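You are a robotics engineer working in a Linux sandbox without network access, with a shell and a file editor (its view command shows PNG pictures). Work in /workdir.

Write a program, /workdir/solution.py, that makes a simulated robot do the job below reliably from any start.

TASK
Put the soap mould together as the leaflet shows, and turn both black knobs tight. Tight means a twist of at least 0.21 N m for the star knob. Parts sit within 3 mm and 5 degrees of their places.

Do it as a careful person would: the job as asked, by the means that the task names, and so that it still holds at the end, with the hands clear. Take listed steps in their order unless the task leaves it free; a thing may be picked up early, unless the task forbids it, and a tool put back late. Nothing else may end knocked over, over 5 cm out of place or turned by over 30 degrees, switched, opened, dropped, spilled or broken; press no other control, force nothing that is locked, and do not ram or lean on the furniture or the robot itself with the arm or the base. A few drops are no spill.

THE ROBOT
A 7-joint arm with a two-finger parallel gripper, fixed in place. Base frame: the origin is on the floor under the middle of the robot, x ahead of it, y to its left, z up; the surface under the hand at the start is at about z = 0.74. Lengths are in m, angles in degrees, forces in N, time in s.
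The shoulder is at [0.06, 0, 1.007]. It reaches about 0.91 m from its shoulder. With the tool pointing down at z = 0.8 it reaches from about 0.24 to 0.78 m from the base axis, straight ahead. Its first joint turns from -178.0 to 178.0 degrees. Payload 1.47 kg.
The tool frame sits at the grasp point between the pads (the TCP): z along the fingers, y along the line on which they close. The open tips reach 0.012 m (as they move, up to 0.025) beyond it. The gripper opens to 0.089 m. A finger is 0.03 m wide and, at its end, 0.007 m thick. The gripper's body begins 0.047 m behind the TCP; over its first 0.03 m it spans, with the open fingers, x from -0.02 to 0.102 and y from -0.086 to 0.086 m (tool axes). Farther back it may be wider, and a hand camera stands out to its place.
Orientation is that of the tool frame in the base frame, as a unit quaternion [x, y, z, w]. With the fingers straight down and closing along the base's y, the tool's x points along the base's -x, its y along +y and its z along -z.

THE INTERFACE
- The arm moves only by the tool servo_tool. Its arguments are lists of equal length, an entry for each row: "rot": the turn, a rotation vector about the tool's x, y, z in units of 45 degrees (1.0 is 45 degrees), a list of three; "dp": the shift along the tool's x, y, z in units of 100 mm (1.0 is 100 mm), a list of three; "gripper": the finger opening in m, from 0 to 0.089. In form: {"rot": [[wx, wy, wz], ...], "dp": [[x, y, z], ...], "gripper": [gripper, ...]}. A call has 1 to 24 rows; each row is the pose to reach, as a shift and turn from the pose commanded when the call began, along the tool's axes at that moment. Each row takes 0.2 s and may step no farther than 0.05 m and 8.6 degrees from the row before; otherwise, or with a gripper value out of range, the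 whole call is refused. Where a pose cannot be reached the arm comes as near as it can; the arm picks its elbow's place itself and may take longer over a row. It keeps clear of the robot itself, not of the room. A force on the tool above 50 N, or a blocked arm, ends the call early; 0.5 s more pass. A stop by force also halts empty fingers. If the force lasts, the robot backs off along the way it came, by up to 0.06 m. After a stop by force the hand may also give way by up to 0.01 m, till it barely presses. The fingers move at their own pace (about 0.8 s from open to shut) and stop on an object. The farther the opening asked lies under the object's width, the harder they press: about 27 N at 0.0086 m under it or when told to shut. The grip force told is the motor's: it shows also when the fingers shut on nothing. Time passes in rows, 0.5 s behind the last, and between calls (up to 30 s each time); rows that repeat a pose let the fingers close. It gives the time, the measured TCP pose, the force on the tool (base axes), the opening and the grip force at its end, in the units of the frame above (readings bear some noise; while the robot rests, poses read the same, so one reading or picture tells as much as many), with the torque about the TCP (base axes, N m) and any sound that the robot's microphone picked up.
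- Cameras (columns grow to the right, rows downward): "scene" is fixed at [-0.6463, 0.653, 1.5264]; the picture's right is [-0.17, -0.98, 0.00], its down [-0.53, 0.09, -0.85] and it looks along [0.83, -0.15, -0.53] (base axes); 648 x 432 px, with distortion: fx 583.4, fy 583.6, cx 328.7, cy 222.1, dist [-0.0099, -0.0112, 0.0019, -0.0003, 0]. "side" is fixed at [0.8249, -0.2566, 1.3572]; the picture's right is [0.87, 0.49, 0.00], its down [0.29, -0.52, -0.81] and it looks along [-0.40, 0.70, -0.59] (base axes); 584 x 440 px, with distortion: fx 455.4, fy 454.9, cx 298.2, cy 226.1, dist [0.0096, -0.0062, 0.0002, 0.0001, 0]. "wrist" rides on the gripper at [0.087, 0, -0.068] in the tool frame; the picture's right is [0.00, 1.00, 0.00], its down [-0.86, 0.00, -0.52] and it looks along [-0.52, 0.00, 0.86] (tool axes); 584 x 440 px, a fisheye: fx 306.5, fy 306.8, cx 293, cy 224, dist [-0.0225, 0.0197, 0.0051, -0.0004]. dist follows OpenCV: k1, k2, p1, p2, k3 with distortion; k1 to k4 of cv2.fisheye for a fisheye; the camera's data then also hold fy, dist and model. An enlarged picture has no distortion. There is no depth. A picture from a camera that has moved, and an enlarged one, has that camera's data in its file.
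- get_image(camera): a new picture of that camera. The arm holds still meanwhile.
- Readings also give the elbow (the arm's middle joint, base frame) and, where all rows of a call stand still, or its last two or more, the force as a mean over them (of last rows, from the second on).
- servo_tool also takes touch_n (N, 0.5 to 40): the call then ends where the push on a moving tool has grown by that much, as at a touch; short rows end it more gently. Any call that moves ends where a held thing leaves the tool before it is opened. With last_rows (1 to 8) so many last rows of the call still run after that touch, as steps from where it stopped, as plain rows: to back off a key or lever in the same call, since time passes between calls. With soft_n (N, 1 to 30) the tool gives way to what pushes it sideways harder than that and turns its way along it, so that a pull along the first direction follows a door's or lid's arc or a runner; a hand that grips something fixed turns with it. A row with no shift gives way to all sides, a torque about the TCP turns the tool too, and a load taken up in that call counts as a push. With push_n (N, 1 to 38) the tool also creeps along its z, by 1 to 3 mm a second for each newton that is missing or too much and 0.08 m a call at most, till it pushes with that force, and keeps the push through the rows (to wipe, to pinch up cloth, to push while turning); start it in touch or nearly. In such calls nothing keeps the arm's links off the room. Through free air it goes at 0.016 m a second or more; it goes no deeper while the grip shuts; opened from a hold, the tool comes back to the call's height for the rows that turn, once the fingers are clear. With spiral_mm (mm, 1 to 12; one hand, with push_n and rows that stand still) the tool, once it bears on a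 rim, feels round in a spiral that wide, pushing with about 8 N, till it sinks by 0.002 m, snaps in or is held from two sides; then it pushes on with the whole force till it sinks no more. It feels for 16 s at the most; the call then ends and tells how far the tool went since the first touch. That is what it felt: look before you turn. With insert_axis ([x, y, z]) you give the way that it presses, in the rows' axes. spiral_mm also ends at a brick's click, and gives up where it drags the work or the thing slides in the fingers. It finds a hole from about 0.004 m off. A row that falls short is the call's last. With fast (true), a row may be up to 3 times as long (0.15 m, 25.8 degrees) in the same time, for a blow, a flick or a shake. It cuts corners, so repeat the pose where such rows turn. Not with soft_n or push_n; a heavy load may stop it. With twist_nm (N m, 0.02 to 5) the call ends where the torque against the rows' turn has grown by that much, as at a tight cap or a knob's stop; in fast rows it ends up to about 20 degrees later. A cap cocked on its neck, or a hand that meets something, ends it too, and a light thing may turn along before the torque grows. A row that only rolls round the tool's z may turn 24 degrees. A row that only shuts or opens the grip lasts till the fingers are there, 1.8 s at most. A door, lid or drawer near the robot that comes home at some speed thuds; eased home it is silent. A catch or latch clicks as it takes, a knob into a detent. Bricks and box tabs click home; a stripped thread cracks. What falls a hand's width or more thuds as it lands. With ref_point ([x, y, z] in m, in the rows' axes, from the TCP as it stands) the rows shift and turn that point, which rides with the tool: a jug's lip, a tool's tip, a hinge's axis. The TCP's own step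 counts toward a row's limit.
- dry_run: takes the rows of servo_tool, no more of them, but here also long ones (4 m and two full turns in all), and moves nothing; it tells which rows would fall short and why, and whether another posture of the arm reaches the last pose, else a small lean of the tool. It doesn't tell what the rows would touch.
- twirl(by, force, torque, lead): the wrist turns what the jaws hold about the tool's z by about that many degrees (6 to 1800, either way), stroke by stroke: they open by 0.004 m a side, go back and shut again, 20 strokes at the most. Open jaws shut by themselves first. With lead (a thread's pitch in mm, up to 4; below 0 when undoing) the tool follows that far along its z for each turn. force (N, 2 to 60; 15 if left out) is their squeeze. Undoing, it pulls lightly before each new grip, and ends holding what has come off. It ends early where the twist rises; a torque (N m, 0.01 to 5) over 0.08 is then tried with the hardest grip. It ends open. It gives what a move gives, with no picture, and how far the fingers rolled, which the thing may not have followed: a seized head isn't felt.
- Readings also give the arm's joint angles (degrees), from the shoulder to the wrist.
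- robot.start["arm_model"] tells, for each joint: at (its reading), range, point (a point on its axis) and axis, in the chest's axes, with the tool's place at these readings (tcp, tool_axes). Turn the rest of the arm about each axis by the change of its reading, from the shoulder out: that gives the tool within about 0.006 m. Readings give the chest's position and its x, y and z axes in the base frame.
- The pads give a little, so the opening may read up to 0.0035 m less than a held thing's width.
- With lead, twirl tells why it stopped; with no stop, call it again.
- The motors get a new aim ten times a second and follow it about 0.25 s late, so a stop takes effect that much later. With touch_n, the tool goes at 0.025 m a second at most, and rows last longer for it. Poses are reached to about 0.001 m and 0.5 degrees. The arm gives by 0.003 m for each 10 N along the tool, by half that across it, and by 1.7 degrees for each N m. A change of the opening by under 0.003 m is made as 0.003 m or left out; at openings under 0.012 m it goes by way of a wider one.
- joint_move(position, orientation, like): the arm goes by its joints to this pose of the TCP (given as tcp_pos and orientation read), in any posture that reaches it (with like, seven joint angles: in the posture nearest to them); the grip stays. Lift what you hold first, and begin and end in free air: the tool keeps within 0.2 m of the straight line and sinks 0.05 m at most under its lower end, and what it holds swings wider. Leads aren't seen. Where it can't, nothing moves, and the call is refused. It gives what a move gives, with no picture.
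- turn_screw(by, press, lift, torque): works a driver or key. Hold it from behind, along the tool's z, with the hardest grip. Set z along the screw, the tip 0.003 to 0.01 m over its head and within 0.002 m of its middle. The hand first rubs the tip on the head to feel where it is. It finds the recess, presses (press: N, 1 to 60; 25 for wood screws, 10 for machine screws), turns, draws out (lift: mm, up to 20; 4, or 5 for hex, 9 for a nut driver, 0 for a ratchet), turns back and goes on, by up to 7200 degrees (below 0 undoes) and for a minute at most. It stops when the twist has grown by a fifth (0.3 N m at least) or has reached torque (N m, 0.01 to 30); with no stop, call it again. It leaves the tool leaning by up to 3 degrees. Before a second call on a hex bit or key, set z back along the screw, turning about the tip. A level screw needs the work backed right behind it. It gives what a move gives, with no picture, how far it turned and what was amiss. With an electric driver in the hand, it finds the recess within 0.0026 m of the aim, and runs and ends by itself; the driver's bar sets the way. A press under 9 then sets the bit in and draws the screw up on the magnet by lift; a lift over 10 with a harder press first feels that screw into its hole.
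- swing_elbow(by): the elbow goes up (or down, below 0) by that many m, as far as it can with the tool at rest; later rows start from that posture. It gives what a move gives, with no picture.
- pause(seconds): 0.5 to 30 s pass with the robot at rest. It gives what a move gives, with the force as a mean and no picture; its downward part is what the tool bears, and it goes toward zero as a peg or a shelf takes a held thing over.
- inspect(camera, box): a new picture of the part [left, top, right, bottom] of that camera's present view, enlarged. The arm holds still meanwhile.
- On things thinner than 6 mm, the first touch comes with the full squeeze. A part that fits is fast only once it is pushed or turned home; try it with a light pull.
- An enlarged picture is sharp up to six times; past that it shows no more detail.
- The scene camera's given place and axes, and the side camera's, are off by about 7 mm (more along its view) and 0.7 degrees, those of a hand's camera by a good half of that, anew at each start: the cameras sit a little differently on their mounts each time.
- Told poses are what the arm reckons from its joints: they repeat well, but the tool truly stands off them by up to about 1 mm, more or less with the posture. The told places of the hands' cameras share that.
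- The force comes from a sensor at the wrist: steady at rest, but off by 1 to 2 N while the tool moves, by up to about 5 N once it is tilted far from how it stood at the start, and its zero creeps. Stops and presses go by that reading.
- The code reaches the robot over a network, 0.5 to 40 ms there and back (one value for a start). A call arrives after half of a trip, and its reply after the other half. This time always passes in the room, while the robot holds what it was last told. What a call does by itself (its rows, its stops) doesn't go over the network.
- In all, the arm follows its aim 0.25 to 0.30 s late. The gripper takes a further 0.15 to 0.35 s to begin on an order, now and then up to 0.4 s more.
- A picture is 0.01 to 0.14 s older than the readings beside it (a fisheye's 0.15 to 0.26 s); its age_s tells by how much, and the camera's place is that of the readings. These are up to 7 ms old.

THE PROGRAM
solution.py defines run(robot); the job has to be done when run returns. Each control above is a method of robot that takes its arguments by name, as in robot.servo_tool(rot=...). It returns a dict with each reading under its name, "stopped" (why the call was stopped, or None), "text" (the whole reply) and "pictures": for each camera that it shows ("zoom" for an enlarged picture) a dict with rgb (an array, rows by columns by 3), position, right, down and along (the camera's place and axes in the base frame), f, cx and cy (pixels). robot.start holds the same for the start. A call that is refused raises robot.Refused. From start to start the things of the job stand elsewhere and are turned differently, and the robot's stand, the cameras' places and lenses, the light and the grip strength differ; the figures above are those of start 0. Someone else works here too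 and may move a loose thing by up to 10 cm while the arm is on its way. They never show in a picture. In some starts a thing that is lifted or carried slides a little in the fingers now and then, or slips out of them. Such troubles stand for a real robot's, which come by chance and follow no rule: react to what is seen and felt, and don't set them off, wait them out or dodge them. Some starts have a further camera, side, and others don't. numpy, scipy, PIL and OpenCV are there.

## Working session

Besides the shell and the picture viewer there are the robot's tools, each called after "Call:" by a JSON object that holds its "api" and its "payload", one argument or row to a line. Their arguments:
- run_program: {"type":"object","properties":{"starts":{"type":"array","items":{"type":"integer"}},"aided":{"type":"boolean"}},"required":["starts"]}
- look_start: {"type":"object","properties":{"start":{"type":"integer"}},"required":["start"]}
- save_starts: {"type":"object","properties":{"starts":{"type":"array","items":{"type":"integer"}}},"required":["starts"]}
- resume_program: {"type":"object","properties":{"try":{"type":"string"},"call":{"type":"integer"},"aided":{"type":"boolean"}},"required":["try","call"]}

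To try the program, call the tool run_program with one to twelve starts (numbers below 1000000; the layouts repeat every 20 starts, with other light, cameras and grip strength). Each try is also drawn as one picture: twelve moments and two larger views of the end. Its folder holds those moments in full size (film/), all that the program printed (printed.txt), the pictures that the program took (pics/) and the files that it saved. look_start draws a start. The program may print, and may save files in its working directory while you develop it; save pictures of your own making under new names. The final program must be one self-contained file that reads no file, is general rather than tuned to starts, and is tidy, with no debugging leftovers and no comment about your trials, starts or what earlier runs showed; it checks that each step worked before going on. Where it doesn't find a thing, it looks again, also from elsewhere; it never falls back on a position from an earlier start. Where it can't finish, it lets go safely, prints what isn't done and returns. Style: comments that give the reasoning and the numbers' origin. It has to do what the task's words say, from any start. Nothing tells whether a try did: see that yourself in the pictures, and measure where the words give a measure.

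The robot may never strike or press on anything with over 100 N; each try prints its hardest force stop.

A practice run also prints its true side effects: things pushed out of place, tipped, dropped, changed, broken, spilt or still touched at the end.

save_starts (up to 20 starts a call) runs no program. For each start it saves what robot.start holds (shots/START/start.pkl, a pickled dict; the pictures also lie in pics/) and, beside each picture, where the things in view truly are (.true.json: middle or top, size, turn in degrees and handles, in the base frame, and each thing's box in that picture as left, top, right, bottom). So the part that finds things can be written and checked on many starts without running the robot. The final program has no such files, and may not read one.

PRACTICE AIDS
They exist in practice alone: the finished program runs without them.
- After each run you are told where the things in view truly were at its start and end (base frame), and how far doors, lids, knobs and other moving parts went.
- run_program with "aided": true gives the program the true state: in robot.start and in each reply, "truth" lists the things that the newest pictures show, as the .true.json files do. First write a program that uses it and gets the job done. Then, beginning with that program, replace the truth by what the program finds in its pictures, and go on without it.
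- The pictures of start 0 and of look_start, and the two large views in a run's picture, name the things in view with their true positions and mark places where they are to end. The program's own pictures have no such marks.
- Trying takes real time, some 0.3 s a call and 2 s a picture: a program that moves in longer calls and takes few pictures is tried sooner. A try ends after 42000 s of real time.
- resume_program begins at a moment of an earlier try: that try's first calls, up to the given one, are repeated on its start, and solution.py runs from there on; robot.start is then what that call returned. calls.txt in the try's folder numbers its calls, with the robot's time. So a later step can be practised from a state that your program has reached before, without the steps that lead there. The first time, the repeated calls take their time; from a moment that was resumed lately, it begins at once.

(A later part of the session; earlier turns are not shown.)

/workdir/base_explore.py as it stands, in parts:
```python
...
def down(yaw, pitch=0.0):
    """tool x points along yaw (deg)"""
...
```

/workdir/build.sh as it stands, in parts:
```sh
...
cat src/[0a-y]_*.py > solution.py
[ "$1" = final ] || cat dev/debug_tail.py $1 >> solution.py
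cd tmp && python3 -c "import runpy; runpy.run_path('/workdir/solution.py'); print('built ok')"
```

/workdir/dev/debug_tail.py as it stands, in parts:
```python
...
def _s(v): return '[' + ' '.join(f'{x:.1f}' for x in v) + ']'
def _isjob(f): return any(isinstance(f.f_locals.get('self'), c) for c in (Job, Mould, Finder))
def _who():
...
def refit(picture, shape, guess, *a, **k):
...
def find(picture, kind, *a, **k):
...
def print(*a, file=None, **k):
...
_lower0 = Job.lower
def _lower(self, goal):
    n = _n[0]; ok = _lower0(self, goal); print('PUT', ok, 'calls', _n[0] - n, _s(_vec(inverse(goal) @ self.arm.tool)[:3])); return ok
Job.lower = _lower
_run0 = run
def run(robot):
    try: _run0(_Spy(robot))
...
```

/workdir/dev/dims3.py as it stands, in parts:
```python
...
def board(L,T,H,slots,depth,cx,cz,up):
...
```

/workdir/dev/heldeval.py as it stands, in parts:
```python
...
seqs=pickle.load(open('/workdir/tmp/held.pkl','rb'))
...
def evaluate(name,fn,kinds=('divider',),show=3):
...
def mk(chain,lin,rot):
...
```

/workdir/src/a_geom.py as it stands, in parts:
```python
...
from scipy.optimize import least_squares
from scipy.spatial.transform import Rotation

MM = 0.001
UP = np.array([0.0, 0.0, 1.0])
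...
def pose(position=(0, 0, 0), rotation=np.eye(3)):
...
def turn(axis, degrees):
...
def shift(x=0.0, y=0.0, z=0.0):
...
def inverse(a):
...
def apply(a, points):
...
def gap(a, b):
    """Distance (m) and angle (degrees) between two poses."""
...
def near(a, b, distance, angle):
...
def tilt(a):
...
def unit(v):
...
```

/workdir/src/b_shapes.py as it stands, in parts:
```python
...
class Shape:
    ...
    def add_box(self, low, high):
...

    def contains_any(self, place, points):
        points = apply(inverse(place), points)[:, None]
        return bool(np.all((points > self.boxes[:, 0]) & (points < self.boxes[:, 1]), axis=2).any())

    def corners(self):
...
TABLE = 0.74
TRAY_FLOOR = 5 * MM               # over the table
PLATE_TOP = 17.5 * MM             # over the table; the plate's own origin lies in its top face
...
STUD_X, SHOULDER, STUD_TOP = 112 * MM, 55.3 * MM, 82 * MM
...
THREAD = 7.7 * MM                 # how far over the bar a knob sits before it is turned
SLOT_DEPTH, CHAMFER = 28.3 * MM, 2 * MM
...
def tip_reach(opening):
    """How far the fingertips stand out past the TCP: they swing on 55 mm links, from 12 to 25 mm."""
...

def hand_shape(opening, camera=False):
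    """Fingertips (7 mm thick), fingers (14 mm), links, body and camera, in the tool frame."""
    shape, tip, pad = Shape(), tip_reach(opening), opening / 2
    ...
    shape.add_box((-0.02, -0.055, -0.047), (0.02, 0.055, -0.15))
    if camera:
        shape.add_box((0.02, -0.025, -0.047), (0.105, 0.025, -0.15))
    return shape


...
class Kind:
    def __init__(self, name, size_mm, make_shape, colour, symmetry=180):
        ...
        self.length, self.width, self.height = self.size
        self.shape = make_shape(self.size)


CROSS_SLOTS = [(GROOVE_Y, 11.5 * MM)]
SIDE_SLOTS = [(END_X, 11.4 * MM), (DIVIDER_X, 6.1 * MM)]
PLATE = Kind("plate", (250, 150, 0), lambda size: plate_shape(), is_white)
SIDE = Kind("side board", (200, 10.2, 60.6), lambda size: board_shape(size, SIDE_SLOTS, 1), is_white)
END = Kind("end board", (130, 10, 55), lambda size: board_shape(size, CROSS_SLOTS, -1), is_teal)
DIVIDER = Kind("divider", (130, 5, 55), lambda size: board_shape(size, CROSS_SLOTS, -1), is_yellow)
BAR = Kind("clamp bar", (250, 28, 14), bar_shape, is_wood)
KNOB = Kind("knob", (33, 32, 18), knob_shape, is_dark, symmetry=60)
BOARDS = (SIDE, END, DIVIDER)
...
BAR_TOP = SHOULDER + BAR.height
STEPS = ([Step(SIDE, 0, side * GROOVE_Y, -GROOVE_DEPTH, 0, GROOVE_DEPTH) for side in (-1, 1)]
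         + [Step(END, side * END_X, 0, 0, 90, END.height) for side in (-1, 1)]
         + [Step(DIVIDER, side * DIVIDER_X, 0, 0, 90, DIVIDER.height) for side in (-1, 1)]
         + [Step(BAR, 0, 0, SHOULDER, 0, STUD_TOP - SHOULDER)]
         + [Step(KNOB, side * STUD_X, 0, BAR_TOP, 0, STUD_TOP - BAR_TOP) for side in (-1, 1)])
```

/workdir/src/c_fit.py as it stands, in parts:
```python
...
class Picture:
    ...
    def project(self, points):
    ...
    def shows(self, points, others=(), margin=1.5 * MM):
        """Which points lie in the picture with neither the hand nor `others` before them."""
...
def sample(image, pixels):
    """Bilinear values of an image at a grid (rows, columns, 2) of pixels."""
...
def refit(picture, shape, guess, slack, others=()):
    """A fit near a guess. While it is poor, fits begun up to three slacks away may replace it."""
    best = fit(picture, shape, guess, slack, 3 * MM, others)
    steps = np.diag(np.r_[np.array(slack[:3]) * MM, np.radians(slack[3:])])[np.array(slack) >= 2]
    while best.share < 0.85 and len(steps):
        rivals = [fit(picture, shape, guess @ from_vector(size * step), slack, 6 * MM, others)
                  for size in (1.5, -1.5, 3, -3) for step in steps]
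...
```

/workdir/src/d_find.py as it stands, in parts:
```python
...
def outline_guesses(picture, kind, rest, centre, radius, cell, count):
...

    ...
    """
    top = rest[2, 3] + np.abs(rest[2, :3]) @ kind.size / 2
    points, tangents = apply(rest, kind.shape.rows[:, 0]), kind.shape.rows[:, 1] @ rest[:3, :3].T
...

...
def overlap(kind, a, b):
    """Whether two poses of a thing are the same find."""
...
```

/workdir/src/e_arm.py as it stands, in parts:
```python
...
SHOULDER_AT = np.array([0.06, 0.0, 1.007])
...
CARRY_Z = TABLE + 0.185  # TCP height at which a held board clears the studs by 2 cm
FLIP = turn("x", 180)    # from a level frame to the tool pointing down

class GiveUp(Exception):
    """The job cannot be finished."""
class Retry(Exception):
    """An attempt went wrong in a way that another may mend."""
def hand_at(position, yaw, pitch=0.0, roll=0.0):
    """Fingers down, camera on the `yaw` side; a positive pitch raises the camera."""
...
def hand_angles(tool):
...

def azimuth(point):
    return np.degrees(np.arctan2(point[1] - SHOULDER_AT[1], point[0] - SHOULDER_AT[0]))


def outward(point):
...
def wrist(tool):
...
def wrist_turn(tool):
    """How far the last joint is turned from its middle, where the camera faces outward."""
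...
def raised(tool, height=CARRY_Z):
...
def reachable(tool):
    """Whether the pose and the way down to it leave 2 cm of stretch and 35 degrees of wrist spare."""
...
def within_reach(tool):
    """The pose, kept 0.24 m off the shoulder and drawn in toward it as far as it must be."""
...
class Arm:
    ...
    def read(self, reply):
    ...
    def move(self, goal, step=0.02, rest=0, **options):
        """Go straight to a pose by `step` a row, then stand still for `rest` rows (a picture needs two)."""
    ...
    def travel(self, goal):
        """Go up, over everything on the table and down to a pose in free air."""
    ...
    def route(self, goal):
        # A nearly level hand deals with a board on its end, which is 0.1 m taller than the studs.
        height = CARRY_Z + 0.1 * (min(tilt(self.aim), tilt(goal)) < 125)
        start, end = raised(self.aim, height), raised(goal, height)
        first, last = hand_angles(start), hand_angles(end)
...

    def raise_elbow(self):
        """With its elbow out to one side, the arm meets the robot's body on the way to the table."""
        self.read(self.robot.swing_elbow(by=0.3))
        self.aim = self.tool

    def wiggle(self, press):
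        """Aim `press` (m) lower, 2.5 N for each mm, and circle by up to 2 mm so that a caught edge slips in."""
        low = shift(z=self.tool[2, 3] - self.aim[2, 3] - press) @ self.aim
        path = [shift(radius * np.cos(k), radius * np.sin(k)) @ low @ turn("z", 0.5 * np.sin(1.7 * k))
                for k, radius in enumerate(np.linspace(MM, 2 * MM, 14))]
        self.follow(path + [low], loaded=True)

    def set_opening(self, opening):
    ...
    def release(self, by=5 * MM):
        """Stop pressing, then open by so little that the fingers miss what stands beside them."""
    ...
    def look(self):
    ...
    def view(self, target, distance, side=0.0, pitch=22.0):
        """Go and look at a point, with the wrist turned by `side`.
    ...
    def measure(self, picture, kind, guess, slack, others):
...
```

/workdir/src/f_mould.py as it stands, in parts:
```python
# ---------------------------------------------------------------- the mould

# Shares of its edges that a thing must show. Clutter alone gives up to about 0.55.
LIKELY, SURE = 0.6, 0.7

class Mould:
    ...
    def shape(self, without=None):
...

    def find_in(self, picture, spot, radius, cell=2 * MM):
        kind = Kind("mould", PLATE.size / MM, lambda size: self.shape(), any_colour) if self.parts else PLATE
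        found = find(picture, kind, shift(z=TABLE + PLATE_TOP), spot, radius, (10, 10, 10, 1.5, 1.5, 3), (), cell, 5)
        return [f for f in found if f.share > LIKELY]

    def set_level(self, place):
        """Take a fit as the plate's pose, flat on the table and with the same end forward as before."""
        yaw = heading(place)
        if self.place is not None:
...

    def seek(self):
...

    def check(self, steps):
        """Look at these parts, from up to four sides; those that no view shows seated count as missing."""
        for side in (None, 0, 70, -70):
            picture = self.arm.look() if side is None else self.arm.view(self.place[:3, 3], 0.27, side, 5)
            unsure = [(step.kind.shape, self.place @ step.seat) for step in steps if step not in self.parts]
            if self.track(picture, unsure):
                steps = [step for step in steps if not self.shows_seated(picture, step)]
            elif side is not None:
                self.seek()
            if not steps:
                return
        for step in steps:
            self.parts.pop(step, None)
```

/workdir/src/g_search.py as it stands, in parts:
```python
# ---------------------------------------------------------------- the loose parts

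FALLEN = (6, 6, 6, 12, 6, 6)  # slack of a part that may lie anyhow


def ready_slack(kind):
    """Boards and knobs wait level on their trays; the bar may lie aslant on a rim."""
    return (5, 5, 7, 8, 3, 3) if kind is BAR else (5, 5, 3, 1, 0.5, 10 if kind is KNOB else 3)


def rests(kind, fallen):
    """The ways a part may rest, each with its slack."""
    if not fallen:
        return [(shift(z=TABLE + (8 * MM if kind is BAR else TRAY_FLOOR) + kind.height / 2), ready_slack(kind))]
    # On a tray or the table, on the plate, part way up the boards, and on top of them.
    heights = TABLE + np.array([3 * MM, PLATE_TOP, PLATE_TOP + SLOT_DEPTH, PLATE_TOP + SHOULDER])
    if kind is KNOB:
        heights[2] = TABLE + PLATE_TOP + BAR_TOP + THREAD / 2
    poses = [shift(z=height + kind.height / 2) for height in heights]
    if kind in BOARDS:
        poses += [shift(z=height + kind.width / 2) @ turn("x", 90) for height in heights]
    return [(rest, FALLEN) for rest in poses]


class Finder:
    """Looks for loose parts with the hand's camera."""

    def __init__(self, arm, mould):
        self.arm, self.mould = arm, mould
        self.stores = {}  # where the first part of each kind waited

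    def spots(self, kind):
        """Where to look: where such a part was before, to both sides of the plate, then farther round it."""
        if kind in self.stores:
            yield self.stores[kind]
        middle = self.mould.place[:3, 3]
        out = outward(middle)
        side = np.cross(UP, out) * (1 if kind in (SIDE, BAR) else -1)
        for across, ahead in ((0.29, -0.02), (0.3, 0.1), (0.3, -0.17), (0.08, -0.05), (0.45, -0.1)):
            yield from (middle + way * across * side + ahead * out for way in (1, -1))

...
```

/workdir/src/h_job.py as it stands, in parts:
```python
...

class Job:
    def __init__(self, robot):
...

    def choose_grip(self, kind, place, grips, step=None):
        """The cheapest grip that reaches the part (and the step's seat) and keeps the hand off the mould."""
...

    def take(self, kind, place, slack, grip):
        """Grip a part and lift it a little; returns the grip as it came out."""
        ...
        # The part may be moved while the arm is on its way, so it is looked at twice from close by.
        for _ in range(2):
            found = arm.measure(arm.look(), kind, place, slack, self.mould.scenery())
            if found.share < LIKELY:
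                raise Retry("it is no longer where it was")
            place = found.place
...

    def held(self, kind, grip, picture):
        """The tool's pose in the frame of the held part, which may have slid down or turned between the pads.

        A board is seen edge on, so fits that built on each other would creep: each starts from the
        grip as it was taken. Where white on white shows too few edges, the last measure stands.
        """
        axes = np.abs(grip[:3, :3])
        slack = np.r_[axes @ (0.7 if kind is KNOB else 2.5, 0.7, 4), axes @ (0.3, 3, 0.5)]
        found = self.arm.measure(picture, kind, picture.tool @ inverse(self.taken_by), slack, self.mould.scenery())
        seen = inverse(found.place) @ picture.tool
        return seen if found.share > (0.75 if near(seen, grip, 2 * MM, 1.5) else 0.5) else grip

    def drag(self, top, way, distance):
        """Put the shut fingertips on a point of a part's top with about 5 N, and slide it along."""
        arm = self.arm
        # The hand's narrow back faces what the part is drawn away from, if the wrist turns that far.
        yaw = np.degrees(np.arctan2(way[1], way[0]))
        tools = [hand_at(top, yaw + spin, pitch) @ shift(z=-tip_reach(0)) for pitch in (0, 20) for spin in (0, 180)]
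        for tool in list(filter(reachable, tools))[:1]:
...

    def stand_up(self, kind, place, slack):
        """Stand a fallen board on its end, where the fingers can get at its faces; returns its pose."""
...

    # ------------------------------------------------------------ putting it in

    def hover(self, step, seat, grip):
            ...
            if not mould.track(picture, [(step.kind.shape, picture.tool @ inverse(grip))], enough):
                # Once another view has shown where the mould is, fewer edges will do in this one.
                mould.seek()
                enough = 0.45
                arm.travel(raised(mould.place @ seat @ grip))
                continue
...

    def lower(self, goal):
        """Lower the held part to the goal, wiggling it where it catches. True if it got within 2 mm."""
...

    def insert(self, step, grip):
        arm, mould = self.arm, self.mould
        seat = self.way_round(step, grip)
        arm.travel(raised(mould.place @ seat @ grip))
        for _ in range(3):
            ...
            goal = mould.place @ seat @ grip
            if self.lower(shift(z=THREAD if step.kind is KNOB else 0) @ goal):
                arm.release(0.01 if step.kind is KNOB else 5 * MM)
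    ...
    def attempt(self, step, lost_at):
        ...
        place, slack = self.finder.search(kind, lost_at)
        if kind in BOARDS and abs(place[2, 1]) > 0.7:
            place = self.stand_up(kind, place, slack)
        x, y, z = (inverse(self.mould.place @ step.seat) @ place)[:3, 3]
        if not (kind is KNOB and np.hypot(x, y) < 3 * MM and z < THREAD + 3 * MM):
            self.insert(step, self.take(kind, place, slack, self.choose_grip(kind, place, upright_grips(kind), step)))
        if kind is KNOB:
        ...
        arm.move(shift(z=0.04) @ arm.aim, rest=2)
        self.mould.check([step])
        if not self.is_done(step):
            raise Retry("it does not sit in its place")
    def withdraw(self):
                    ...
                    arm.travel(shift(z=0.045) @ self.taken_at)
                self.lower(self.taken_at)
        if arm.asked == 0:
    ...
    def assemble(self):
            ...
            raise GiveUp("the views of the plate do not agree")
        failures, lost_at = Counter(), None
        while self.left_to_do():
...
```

```bash
cd /workdir && cp -r src bak/src_v3b && python3 - <<'E'
def sub(p,*pairs):
    s=open(p).read()
    for a,b in zip(pairs[::2],pairs[1::2]):
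        assert s.count(a)==1,(p,a,s.count(a))
        s=s.replace(a,b)
    open(p,'w').write(s)
def cut(p,a,b,new):
    s=open(p).read(); i=s.index(a); j=s.index(b,i) if b else len(s)
    open(p,'w').write(s[:i]+new+s[j:])
open('dev/ed.py','w').write('''def sub(p,*pairs):
    s=open(p).read()
    for a,b in zip(pairs[::2],pairs[1::2]):
        assert s.count(a)==1,(p,a,s.count(a))
        s=s.replace(a,b)
    open(p,'w').write(s)
def cut(p,a,b,new):
    s=open(p).read(); i=s.index(a); j=s.index(b,i) if b else len(s)
    open(p,'w').write(s[:i]+new+s[j:])
''')

sub('src/b_shapes.py',
'''    def contains_any(self, place, points):
        points = apply(inverse(place), points)[:, None]
        return bool(np.all((points > self.boxes[:, 0]) & (points < self.boxes[:, 1]), axis=2).any())
''','''    def touches(self, place, points, margin):
        low, high = self.boxes[:, 0] - margin, self.boxes[:, 1] + margin
        points = apply(inverse(place), points)
        points = points[np.all((points > low.min(axis=0)) & (points < high.max(axis=0)), axis=1), None]
        return bool(np.all((points > low) & (points < high), axis=2).any())
''',
'''def hand_shape(opening, camera=False):
    """Fingertips (7 mm thick), fingers (14 mm), links, body and camera, in the tool frame."""''',
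'''def hand_shape(opening, whole=False):
    """Fingertips (7 mm thick), fingers (14 mm), links and body, or also camera and wrist, in the tool frame."""''',
'''    if camera:
        shape.add_box((0.02, -0.025, -0.047), (0.105, 0.025, -0.15))
''','''    if whole:
        shape.add_box((0.02, -0.025, -0.047), (0.105, 0.025, -0.15))
        shape.add_box((-0.045, -0.055, -0.08), (0.045, 0.055, -0.3))
''',
'''        self.shape = make_shape(self.size)
''','''        self.shape = make_shape(self.size)

    def half_extent(self, place):
        return np.abs(place[:3, :3]) @ self.size / 2

    def resting(self, turned, level):
        """The thing, turned like that, with its underside at this height."""
        return pose((0, 0, level + self.half_extent(turned)[2]), turned[:3, :3])
''')
sub('src/d_find.py','top = rest[2, 3] + np.abs(rest[2, :3]) @ kind.size / 2','top = rest[2, 3] + kind.half_extent(rest)[2]')

sub('src/c_fit.py','''    """A fit near a guess. While it is poor, fits begun up to three slacks away may replace it."""''',
'''    """A fit near a guess. If it is poor, fits begun up to three slacks away may replace it, twice over."""''',
'''    while best.share < 0.85 and len(steps):
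        rivals''','''    for _ in range(2):
        if best.share > 0.85 or not len(steps):
            break
        rivals''')

cut('src/e_arm.py','    def raise_elbow(self):','    def wiggle','''    def raise_elbow(self):
        """Rise, and take up the posture with the elbow on top, from which the whole table is in reach."""
        angle = azimuth(self.tool[:3, 3])
        self.move(within_reach(raised(self.aim, CLEAR_Z)), 0.03)
        if self.tool[2, 3] < CLEAR_Z - 0.04:
            raise Retry("the arm cannot rise")
        goal = raised(hand_at(SHOULDER_AT + 0.4 * outward(self.tool[:3, 3]), angle), CLEAR_Z)
        self.read(self.robot.joint_move(position=goal[:3, 3].tolist(), like=[float(angle), -20, 0, 120, 0, 80, 0],
                                        orientation=Rotation.from_matrix(goal[:3, :3]).as_quat().tolist()))
        self.aim = self.tool

''')
sub('src/e_arm.py','''FLIP = turn''','''CLEAR_Z = TABLE + 0.29   # and that at which the hand clears a board that stands on its end
FLIP = turn''',
'''        # A nearly level hand deals with a board on its end, which is 0.1 m taller than the studs.
        height = CARRY_Z + 0.1 * (min(tilt(self.aim), tilt(goal)) < 125)
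''','''        # A hand that is pitched backward has its camera low, and is dealing with a board on its end.
        height = CLEAR_Z if min(self.aim[2, 0], goal[2, 0]) < -0.3 or lean(goal) > 50 else CARRY_Z
''',
'''def azimuth(point):''','''def lean(tool):
    return 180 - tilt(tool)


def azimuth(point):''')

cut('src/f_mould.py','    def find_in(','    def set_level','''    def find_in(self, picture, spot, radius, cell=2 * MM):
        """The best fit of the mould, if it is good. Where the mould was before, a part may lie across it."""
        kind = Kind("mould", PLATE.size / MM, lambda size: self.shape(), any_colour) if self.parts else PLATE
        found = find(picture, kind, shift(z=TABLE + PLATE_TOP), spot, radius, (10, 10, 10, 1.5, 1.5, 3), (), cell, 5)
        return [f for f in found[:1]
                if f.share > (FAINT if self.parts and near(f.place, self.place, 5 * MM, 181) else LIKELY)]

''')
sub('src/f_mould.py','''# Shares of its edges that a thing must show. Clutter alone gives up to about 0.55.
LIKELY, SURE = 0.6, 0.7''','''# Shares of its edges that a thing must show. Clutter alone gives up to about 0.55, so the lowest
# serves only where the thing's place is already known.
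FAINT, LIKELY, SURE = 0.4, 0.6, 0.7''')
cut('src/f_mould.py','    def check(',None,'''    def check(self, steps):
        """Look at these parts, from up to four sides; those that no view shows seated count as missing."""
        enough = LIKELY
        for side in (None, 0, 70, -70, 30):
            picture = self.arm.look() if side is None else self.arm.view(self.place[:3, 3], 0.27, side, 5)
            unsure = [(step.kind.shape, self.place @ step.seat) for step in steps if step not in self.parts]
            if self.track(picture, unsure, enough):
                steps = [step for step in steps if not self.shows_seated(picture, step)]
            elif side is not None:
                self.seek()
                enough = FAINT
            if not steps:
                return
        for step in steps:
            self.parts.pop(step, None)

    def holds(self, kind, place):
        """Whether a find is just a part that is already seated."""
        return any(step.kind is kind and overlap(kind, self.place @ seat, place) for step, seat in self.parts.items())


''')

open('src/g_search.py','w').write('''# ---------------------------------------------------------------- the loose parts

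FALLEN = (6, 6, 6, 12, 6, 6)  # slack of a board that may lie anyhow


def ready_slack(kind):
    """Boards and knobs wait level on their trays; the bar may lie aslant on a rim."""
    return (5, 5, 7, 8, 3, 3) if kind is BAR else (5, 5, 3, 1, 0.5, 10 if kind is KNOB else 3)


def rests(kind, fallen):
    """The ways a part may rest, each with its slack."""
    level = np.eye(4)
    if not fallen:
        return [(kind.resting(level, TABLE + (8 * MM if kind is BAR else TRAY_FLOOR)), ready_slack(kind))]
    # On a tray or the table, on the plate or the trays' clips, part way up the boards, and on top of them.
    heights = TABLE + np.array([3 * MM, PLATE_TOP, PLATE_TOP + SLOT_DEPTH, PLATE_TOP + SHOULDER])
    if kind is KNOB:
        heights[2] = TABLE + PLATE_TOP + BAR_TOP + THREAD / 2
    poses = [kind.resting(level, height) for height in heights]
    if kind in BOARDS:
        poses += [kind.resting(turn("x", 90), height) for height in heights]
        poses.append(kind.resting(turn("y", 90), heights[0]))
    return [(rest, (6, 6, 6, 4, 4, 10) if kind is KNOB else FALLEN) for rest in poses]


class Finder:
    """Looks for loose parts with the hand's camera."""

    def __init__(self, arm, mould):
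        self.arm, self.mould = arm, mould
        self.finds = []  # kind and pose of each part as it was found

    def spots(self, kind):
        """Where to look: where such a part was first found, to both sides of the plate, then farther round it."""
        yield from [place[:3, 3] for other, place in self.finds if other is kind][:1]
        middle = self.mould.place[:3, 3]
        out = outward(middle)
        side = np.cross(UP, out) * (1 if kind in (SIDE, BAR) else -1)
        for across, ahead in ((0.29, -0.02), (0.3, 0.1), (0.3, -0.17), (0.08, -0.05), (0.45, -0.1)):
            yield from (middle + way * across * side + ahead * out for way in (1, -1))

    def hints(self, picture, kind, spot, fallen):
        """The best few fits of a part that is not yet in the mould, each with its slack; low ones come first."""
        hints = [(found, slack) for rest, slack in rests(kind, fallen)
                 for found in find(picture, kind, rest, spot, 0.24, slack, self.mould.scenery())]
        kept = []
        for found, slack in sorted(hints, key=lambda hint: hint[0].place[2, 3] - hint[0].share):
            if (found.share > (FAINT if fallen else 0.55) and not self.mould.holds(kind, found.place)
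                    and not any(overlap(kind, other.place, found.place) for other, _ in kept)):
                kept.append((found, slack))
        return kept[:4]

    def search_at(self, kind, spot, fallen):
        """A doubtful find gets more looks: enlarged for a knob, else nearer and from either side of it."""
        overview = self.arm.view(spot, 0.38)
        for found, slack in self.hints(overview, kind, spot, fallen):
            doubtful = kind is not KNOB and (fallen or found.share < SURE + 0.03)
            aside = 0.07 * unit(np.cross(UP, found.place[:3, 0] + found.place[2, 0] * found.place[:3, 2]))
            for way in (1, -1) if doubtful else (0,):
                picture = self.arm.view(found.place[:3, 3] + way * aside, 0.27) if way else overview
                found = self.arm.measure(picture, kind, found.place, slack, self.mould.scenery())
                if found.share < (0.8 if kind is KNOB else LIKELY + 0.05) or self.mould.holds(kind, found.place):
                    break
            else:
                self.finds.append((kind, found.place))
                return found.place, slack
        return None

    def search(self, kind, lost_at=None):
        """A loose part's pose and slack. One that was lost comes first: it may lie in the next one's way."""
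        spots = list(self.spots(kind))
        tries = [(spot, fallen) for fallen in (False, True) for spot in spots]
        if lost_at is not None:
            aside = 0.1 * np.cross(UP, outward(lost_at))
            tries = [(lost_at + way * aside, True) for way in (0, 1, -1)] + tries
        for spot, fallen in tries:
            found = self.search_at(kind, spot, fallen)
            if found:
                return found
        raise GiveUp(f"no {kind.name} is in sight")


def grid(radius, cell=3 * MM):
    count = round(radius / cell)
    y, x = np.mgrid[-count:count + 1, -count:count + 1] * cell
    return np.stack([x, y, 0 * x], -1)


class Survey:
    """What else stands on the table beside a fallen board, and where there is room to set it down."""

    def __init__(self, finder, board, place):
        mould = finder.mould
        spots = list(finder.spots(None))[:6]
        pictures = [finder.arm.view(spot, 0.38) for spot in spots[::2] + spots[1::2]]
        finds = [(kind, found) for picture, spot in zip(pictures, spots[::2] + spots[1::2])
                 for kind in {step.kind for step in STEPS if step not in mould.parts}
                 for found, _ in finder.hints(picture, kind, spot, False)
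                 if found.share > LIKELY + 0.05 and not (kind is board and overlap(kind, place, found.place))]
        self.things = mould.scenery() + [(kind.shape, found.place) for kind, found in finds]

        # The table's edge is not looked for: all that lies between things that stood on it is table.
        stood = finder.finds + [(PLATE, mould.place)] + [(kind, f.place) for kind, f in finds if f.share > SURE]
        corners = np.vstack([apply(at, 1.1 * kind.shape.corners()) for kind, at in stood])
        self.ground = grid(0.55) + (*mould.place[:2, 3], TABLE + TRAY_FLOOR)
        table = Delaunay(corners[:, :2]).find_simplex(self.ground[..., :2]) >= 0

        views, plain = np.zeros((2, table.sum()))
        for picture in pictures:
            light = sample(picture.smooth, picture.project(self.ground))[..., 1]
            seen = picture.shows(self.ground[table], self.things + [(board.shape, place)])
            seen &= np.linalg.norm(self.ground[table] - picture.camera[:3, 3], axis=1) < 0.48
            views += seen
            plain += seen & (cv2.morphologyEx(light, cv2.MORPH_GRADIENT, np.ones((2, 2))) < 0.1 * light)[table]
        # 1 where it is bare, 0 at clips, rims and beyond, and far less where a part stands.
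        self.bare = np.zeros(table.shape)
        self.bare[table] = np.where(views, plain > 0.7 * views, -100)

    def places(self, kind, rest, needed):
        """Poses like `rest` at which that share of the footprint, with 6 mm round it, is bare; and the share."""
        for yaw in range(0, 360, 10):
            foot = np.all(np.abs(apply(turn("z", -yaw), grid(0.12))) < kind.half_extent(rest) + 6 * MM, axis=-1)
            shares = cv2.filter2D(self.bare, -1, foot / foot.sum())
            cells = np.argwhere(shares > needed)
            for row, column in cells[::len(cells) // 25 + 1]:
                yield shift(*self.ground[row, column, :2]) @ turn("z", yaw) @ rest, shares[row, column]


''')
sub('src/a_geom.py','from scipy.spatial.transform','from scipy.spatial import Delaunay\nfrom scipy.spatial.transform')

p='src/h_job.py'
cut(p,'# ------','class Job:','''# ---------------------------------------------------------------- grips (tool poses in a part's frame)

CLASH = 5000  # the cost of a pose in which the hand meets something


def side_grips(kind, offset, depth, pitch):
    """Grips on a part's sides from above, the fingertips' middle `offset` toward the camera and `depth` down (mm)."""
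    tips = hand_at((offset * MM, 0, kind.height / 2 - depth * MM), 0, pitch)
    return [turn("z", spin) @ tips @ shift(z=-tip_reach(kind.width)) for spin in range(0, 360, kind.symmetry)]


def fitting_grips(kind):
    """The grips with which a part can be put in; the hand pitches forward to reach a far one."""
    grips = []
    for pitch in range(0, 45, 5):
        # A deep grip leaves a board room to slide. Offsets toward the camera bring its end into view.
        offsets, depth = (8,), 30
        if kind is END:
            # One finger goes down between post and side board; a pitched hand must stay over the stud.
            offsets, depth = (21,), 15 if pitch else 28
        elif kind not in BOARDS:
            # The lower corners of the 30 mm wide fingertips stay 3 mm over the part's underside.
            offsets = (30, 60) if kind is BAR else (0,)
            depth = kind.height / MM - 3 - 15 * np.sin(np.radians(pitch))
        for offset in offsets:
            grips += side_grips(kind, offset, depth, pitch)
    return grips


def edge_grips(kind, corner, pitch):
    """Grips across a board that lies on either face, the fingertips' back corner (mm along it) 1 mm off the ground."""
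    tool = hand_at((corner * MM, 0, MM - kind.width / 2), 0, pitch) @ shift(0.015, 0, -tip_reach(kind.height))
    return [turn("x", face) @ turn("z", spin) @ tool for face in (90, -90) for spin in (0, 180)]


def righting_stages(kind):
    """How a flat board is stood up: for each stage its grips, and the hand's pitch as it sets the board down.

    It is carried to where the hand has room, swung onto its end, and from there, now that the fingers
    can get at its faces, swung upright. Each swing runs from one side of the vertical to the other,
    which keeps the wrist well over the table.
    """
    upper = 0.3 * kind.length / MM
    return [[(grip, 0) for corner in (-7, 35) for grip in edge_grips(kind, corner, 0)],
            [(grip, -45) for grip in edge_grips(kind, -59, 45)],
            [(grip, pitch) for offset, pitch in ((-upper, 45), (upper, -30))
             for grip in side_grips(kind, offset, 16, pitch)],
            [(grip, None) for grip in fitting_grips(kind)]]


def grip_width(kind, grip):
    return kind.height if abs(grip[2, 1]) > 0.7 else kind.width


def edge_points(things):
    return np.vstack([apply(place, shape.rows[::2, 0]) for shape, place in things])


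def pose_cost(tool, hand, obstacles):
    """How awkward a pose of the hand is. Fingers that point far outward straighten the wrist, which then flails."""
    if lean(tool) > 63 or not reachable(tool) or apply(tool, (0.105, 0, -0.047))[2] < TABLE + 0.03:
        return np.inf
    cost = 20 * lean(tool) + abs(wrist_turn(tool)) + 2000 * max(0.0, tool[:3, 2] @ outward(wrist(tool)) - 0.4)
    if hand.touches(tool, obstacles, 0.015):
        cost += CLASH if hand.touches(tool, obstacles, MM) else 20 * max(0.0, lean(tool) - 25)
    return cost


# ---------------------------------------------------------------- the job

KNOB_TORQUE = 0.32  # N m: half as much again as the 0.21 asked for, well over the sensor's noise
KNOB_LEAD = 1.25    # mm a turn, as for the studs' M8
ATTEMPTS = 10       # for each part


''')
cut(p,'    def choose_grip(','    def take(','''    def grip_costs(self, kind, place, grips, obstacles):
        """What speaks against each grip on a part that rests there; one that has failed is avoided."""
        hand = hand_shape(grip_width(kind, grips[0]) + 0.012, whole=True)
        return np.array([pose_cost(place @ grip, hand, obstacles) + 3 * abs(grip[0, 3]) / MM * (kind is BAR)
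                         + 500 * sum(near(place @ grip, failed, 0.012, 20) for failed in self.failed_grips)
                         for grip in grips])

    def choose_grip(self, step, place):
        """The handiest grip that reaches both the part and its seat."""
        grips = fitting_grips(step.kind)
        costs = self.grip_costs(step.kind, place, grips, edge_points(self.mould.scenery()))
        goals = [self.mould.place @ self.way_round(step, grip) @ grip for grip in grips]
        costs += [abs(wrist_turn(goal)) if reachable(goal) else np.inf for goal in goals]
        if np.isinf(costs.min()):
            raise GiveUp(f"the {step.kind.name} is out of reach")
        return grips[np.argmin(costs)]

''')
sub(p,'''            if found.share < LIKELY:
                raise Retry("it is no longer where it was")''','''            if found.share < LIKELY or not near(found.place, place, 0.02, 15) or self.mould.holds(kind, found.place):
                raise Retry("it is no longer where it was")''')
cut(p,'    def held(','    def drag(','''    def held(self, kind, grip, picture):
        """The grip as it is now: the part may have slid down or turned between the pads since it was `grip`.

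        A board is seen edge on, so fits that built on each other would creep: the one that starts from
        the grip as it was taken is preferred. Where white on white shows too few edges, `grip` stands.
        """
        axes, scenery = np.abs(grip[:3, :3]), self.mould.scenery()
        slack = np.r_[axes @ (0.7 if kind is KNOB else 2.5, 0.7, 4), axes @ (0.3, 3, 0.5)]
        found = self.arm.measure(picture, kind, picture.tool @ inverse(self.taken_by), slack, scenery)
        if not near(grip, self.taken_by, 2 * MM, 1.5):
            slid = self.arm.measure(picture, kind, picture.tool @ inverse(grip), slack, scenery)
            found = slid if slid.share > found.share + 0.02 else found
        seen = inverse(found.place) @ picture.tool
        return seen if found.share > (0.75 if near(seen, grip, 2 * MM, 1.5) else 0.5) else grip

    # ------------------------------------------------------------ parts that lie badly

''')
cut(p,'    def stand_up(','    # ------------------------------------------------------------ putting it in','''    def set_down(self, kind, grip, target):
        """Put the held board down by touch, on a tray or the table; returns where it came to rest."""
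        arm = self.arm
        arm.travel(shift(z=0.035) @ target @ grip)
        grip = self.held(kind, grip, arm.look())
        arm.move(shift(z=0.022) @ target @ grip, rest=1)
        if arm.move(shift(z=-TRAY_FLOOR - 7 * MM) @ target @ grip, 1.5 * MM, loaded=True, touch_n=3):
            raise Retry("nothing was felt under it")
        place = arm.tool @ inverse(grip)
        arm.release(0.012)
        arm.move(arm.aim @ shift(z=-0.05), 0.01)
        return place

    def stand_up(self, kind, place):
        """Stand a fallen board upright, beginning at the last stage that the hand has room for; returns its pose."""
        survey, stages = Survey(self.finder, kind, place), righting_stages(kind)
        obstacles = edge_points(survey.things)

        def costs(moves, at):
            return self.grip_costs(kind, at, [grip for grip, _ in moves], obstacles)

        possible = [stage for stage in range(3) if costs(stages[stage], place).min() < CLASH]
        if not possible:
            for way in np.outer((0.03, -0.03, 0.06, -0.06, 0.09, -0.09), unit(place[:3, 0] * (1, 1, 0))):
                if costs(stages[0], pose(way) @ place).min() < CLASH:
                    self.drag(place[:3, 3] + kind.width / 2 * UP, unit(way), np.linalg.norm(way) + 0.01)
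                    raise Retry("it lay too close to other parts")
            raise GiveUp(f"the fingers cannot get at a fallen {kind.name}")
        for stage in range(possible[-1], 3):
            grip, pitch = move = stages[stage][np.argmin(costs(stages[stage], place))]
            rest = kind.resting(hand_at((0, 0, 0), 0, pitch) @ inverse(grip), TABLE + TRAY_FLOOR)
            # A spot has to suit this grip and the next. Flat, the board may lie on clips or a rim.
            options = [(costs([move], at)[0] + costs(stages[stage + 1], at).min() + 3000 * (1 - bare)
                        + 500 * gap(at, place)[0], at) for at, bare in survey.places(kind, rest, 0.999 if stage else 0.7)]
            cost, target = min(options, key=lambda option: option[0], default=(np.inf, None))
            if cost > CLASH:
                raise GiveUp(f"there is no room to stand a fallen {kind.name} up")
            place = self.set_down(kind, self.take(kind, place, FALLEN, grip), target)
        return place

''')
sub(p,'''                # Once another view has shown where the mould is, fewer edges will do in this one.
                mould.seek()
                enough = 0.45
''','''                mould.seek()
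                enough = FAINT
''')
cut(p,'    def lower(','    def insert(','''    def lower(self, goal, leeway):
        """Lower the held part to the goal, wiggling it where it catches. True if it got there.

        Its height in the fingers is known to about 2 mm; once wiggled, it may stay short by `leeway`.
        """
        arm = self.arm
        stride = np.clip((arm.aim[2, 3] - goal[2, 3]) / 6, 1.5 * MM, 2.7 * MM)
        for press, force in ((0, 5), (2.5 * MM, 8), (5 * MM, 12)):
            if press:
                arm.wiggle(press)
            arm.move(shift(z=-3 * MM) @ goal, stride, loaded=True, touch_n=force)
            if arm.tool[2, 3] - goal[2, 3] < (leeway if press else 2 * MM):
                return True
        return False

''')
sub(p,'''        seat = self.way_round(step, grip)
        arm.travel(''','''        seat, thread = self.way_round(step, grip), THREAD if step.kind is KNOB else 0
        arm.travel(''',
'if self.lower(shift(z=THREAD if step.kind is KNOB else 0) @ goal):','if self.lower(shift(z=thread) @ goal, min((step.entry - thread) / 2, 8 * MM)):',
'self.lower(self.taken_at)','self.lower(self.taken_at, 0.015)',
'''        if kind in BOARDS and abs(place[2, 1]) > 0.7:
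            place = self.stand_up(kind, place, slack)
''','''        if kind in BOARDS and tilt(place) > 50:
            place = self.stand_up(kind, place)
''',
'self.choose_grip(kind, place, upright_grips(kind), step)','self.choose_grip(step, place)',
'''        self.mould.check([step])
''','''        self.mould.check([other for other in self.mould.parts if other.kind is kind and other is not step] + [step])
''')
cut(p,'        failures, lost_at = Counter(), None','def run(','''        failures, lost_at = Counter(), {}
        while self.left_to_do():
            step = self.left_to_do()[0]
            if failures[step] == ATTEMPTS:
                raise GiveUp(f"the {step.kind.name} failed {ATTEMPTS} times")
            try:
                self.attempt(step, lost_at.get(step.kind))
            except (Retry, self.robot.Refused) as trouble:
                print(f"Trouble with the {step.kind.name}: {trouble}.")
                failures[step] += 1
                by_mould = np.linalg.norm((arm.tool - mould.place)[:2, 3]) < 0.22
                self.withdraw()
                lost_at[step.kind] = np.r_[arm.tool[:2, 3], TABLE + PLATE_TOP]
                # Near the mould, a part may have dropped into its seat, or knocked another out of it.
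                if by_mould:
                    mould.check([other for other in STEPS if other in mould.parts or other is step][-3:])


''')
sub('dev/debug_tail.py','def _lower(self, goal):','def _lower(self, goal, *a):','_lower0(self, goal)','_lower0(self, goal, *a)',
'(Job, Mould, Finder)','(Job, Mould, Finder, Survey)',
'_run0 = run','''_sv0 = Survey.__init__
def _sv(self, *a):
    _sv0(self, *a); _pk.dump((self.bare, edge_points(self.things), self.ground[0, 0]), open(f'survey{_n[0]}.pkl', 'wb'))
Survey.__init__ = _sv
_sd0 = Job.set_down
def _sd(self, kind, grip, target):
    print('NOTE set_down', _s(target[:3, 3] * 1000), 'hand', _s(hand_angles(target @ grip)), f'az {azimuth(target[:3, 3]):.0f}'); return _sd0(self, kind, grip, target)
Job.set_down = _sd
_run0 = run''')
E
./build.sh; cd dev; python3 heldset.py; python3 - <<'E'
import sys; sys.path.append('/workdir/dev')
from heldeval import *
def both(m):
  def fn(kind,g0,g,p):
    sl=(2.5,.7,4,.3,3,.5)
    f=refit(p,kind.shape,p.tool@inverse(g0),sl)
    if not near(g,g0,2*MM,1.5):
        s=refit(p,kind.shape,p.tool@inverse(g),sl); f=s if s.share>f.share+m else f
    seen=inverse(f.place)@p.tool
    return (seen if f.share>(0.75 if near(seen,g,2*MM,1.5) else 0.5) else g),f.share
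  return fn
seqs[:]=[s for s in seqs if abs(s['grip'][2,1])<.5 and not s['run'].endswith('014_start4') and not (s['run'].endswith('015_start31') and s['items'][0]['n']==252)]
K=('side board','divider','end board')
evaluate('nominal',mk(0,(2.5,.7,4),(.3,3,.5)),K,3)
evaluate('both',both(.02),K,3)
E
```

```text
built ok
289 866
side board 261 mean [ 0.3  -0.11  0.31] sd [0.63 0.57 0.63] max [1.8  1.84 2.96]
end board 243 mean [ 0.55 -0.04  0.78] sd [0.59 0.65 0.7 ] max [1.83 1.99 3.96]
divider 249 mean [ 0.27 -0.03  0.21] sd [0.71 0.56 1.34] max [3.38 1.64 5.89]
clamp bar 113 mean [-0.09 -0.09  0.35] sd [0.61 0.58 0.52] max [1.81 1.55 1.55]
nominal side board 170 mean [ 0.29 -0.1   0.35  0.05  0.92] sd [0.64 0.57 0.59 0.43 0.04] max [1.68 1.45 2.81 2.8  0.98]
     ('015_start30', 32) [ 1.02  0.35 -2.7  -2.8   0.77]
     ('015_start22', 32) [ 1.57  1.   -2.81 -1.72  0.89]
     ('012_start14', 53) [-1.07 -1.45  1.77 -0.67  0.93]
nominal divider 159 mean [0.28 0.01 0.1  0.21 0.96] sd [0.56 0.55 1.6  0.42 0.03] max [1.62 1.6  7.9  3.82 0.98]
     ('015_start26', 215) [-0.76  0.45 -7.9   0.92  0.92]
     ('015_start26', 225) [-0.27  0.02 -7.8   0.73  0.89]
     ('015_start26', 227) [-0.29  0.24 -6.78  0.55  0.87]
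nominal end board 156 mean [ 0.64 -0.04  0.71  0.01  0.97] sd [0.5  0.63 0.63 0.44 0.02] max [1.7  1.64 2.26 2.22 0.98]
     ('013_start14', 96) [ 1.7  -1.16 -0.58 -2.22  0.85]
     ('013_start14', 98) [ 1.56 -1.16  1.9   0.31  0.95]
     ('013_start14', 100) [ 1.48 -1.16  1.89  0.41  0.94]
both side board 170 mean [ 0.26 -0.1   0.4   0.08  0.92] sd [0.63 0.57 0.49 0.34 0.04] max [1.68 1.45 1.77 0.91 0.98]
     ('012_start14', 53) [-1.07 -1.45  1.77 -0.67  0.93]
     ('013_start14', 30) [-1.15 -0.63  1.66  0.28  0.97]
     ('013_start14', 32) [-0.96 -0.8   1.52  0.27  0.97]
both divider 159 mean [0.31 0.01 0.28 0.19 0.96] sd [0.57 0.55 1.06 0.31 0.03] max [1.98 1.6  4.33 1.26 0.98]
     ('015_start26', 205) [-0.04  0.24 -4.33 -0.33  0.92]
     ('013_start11', 118) [1.16 0.33 3.79 0.08 0.83]
     ('013_start11', 120) [ 0.06 -0.06  3.13  0.93  0.88]
both end board 156 mean [ 0.64 -0.04  0.72  0.01  0.97] sd [0.5  0.63 0.64 0.44 0.02] max [1.7  1.64 2.26 2.22 0.98]
     ('013_start14', 96) [ 1.7  -1.16 -0.58 -2.22  0.85]
     ('013_start14', 98) [ 1.56 -1.16  1.9   0.31  0.95]
     ('013_start14', 100) [ 1.48 -1.16  1.89  0.41  0.94]
```

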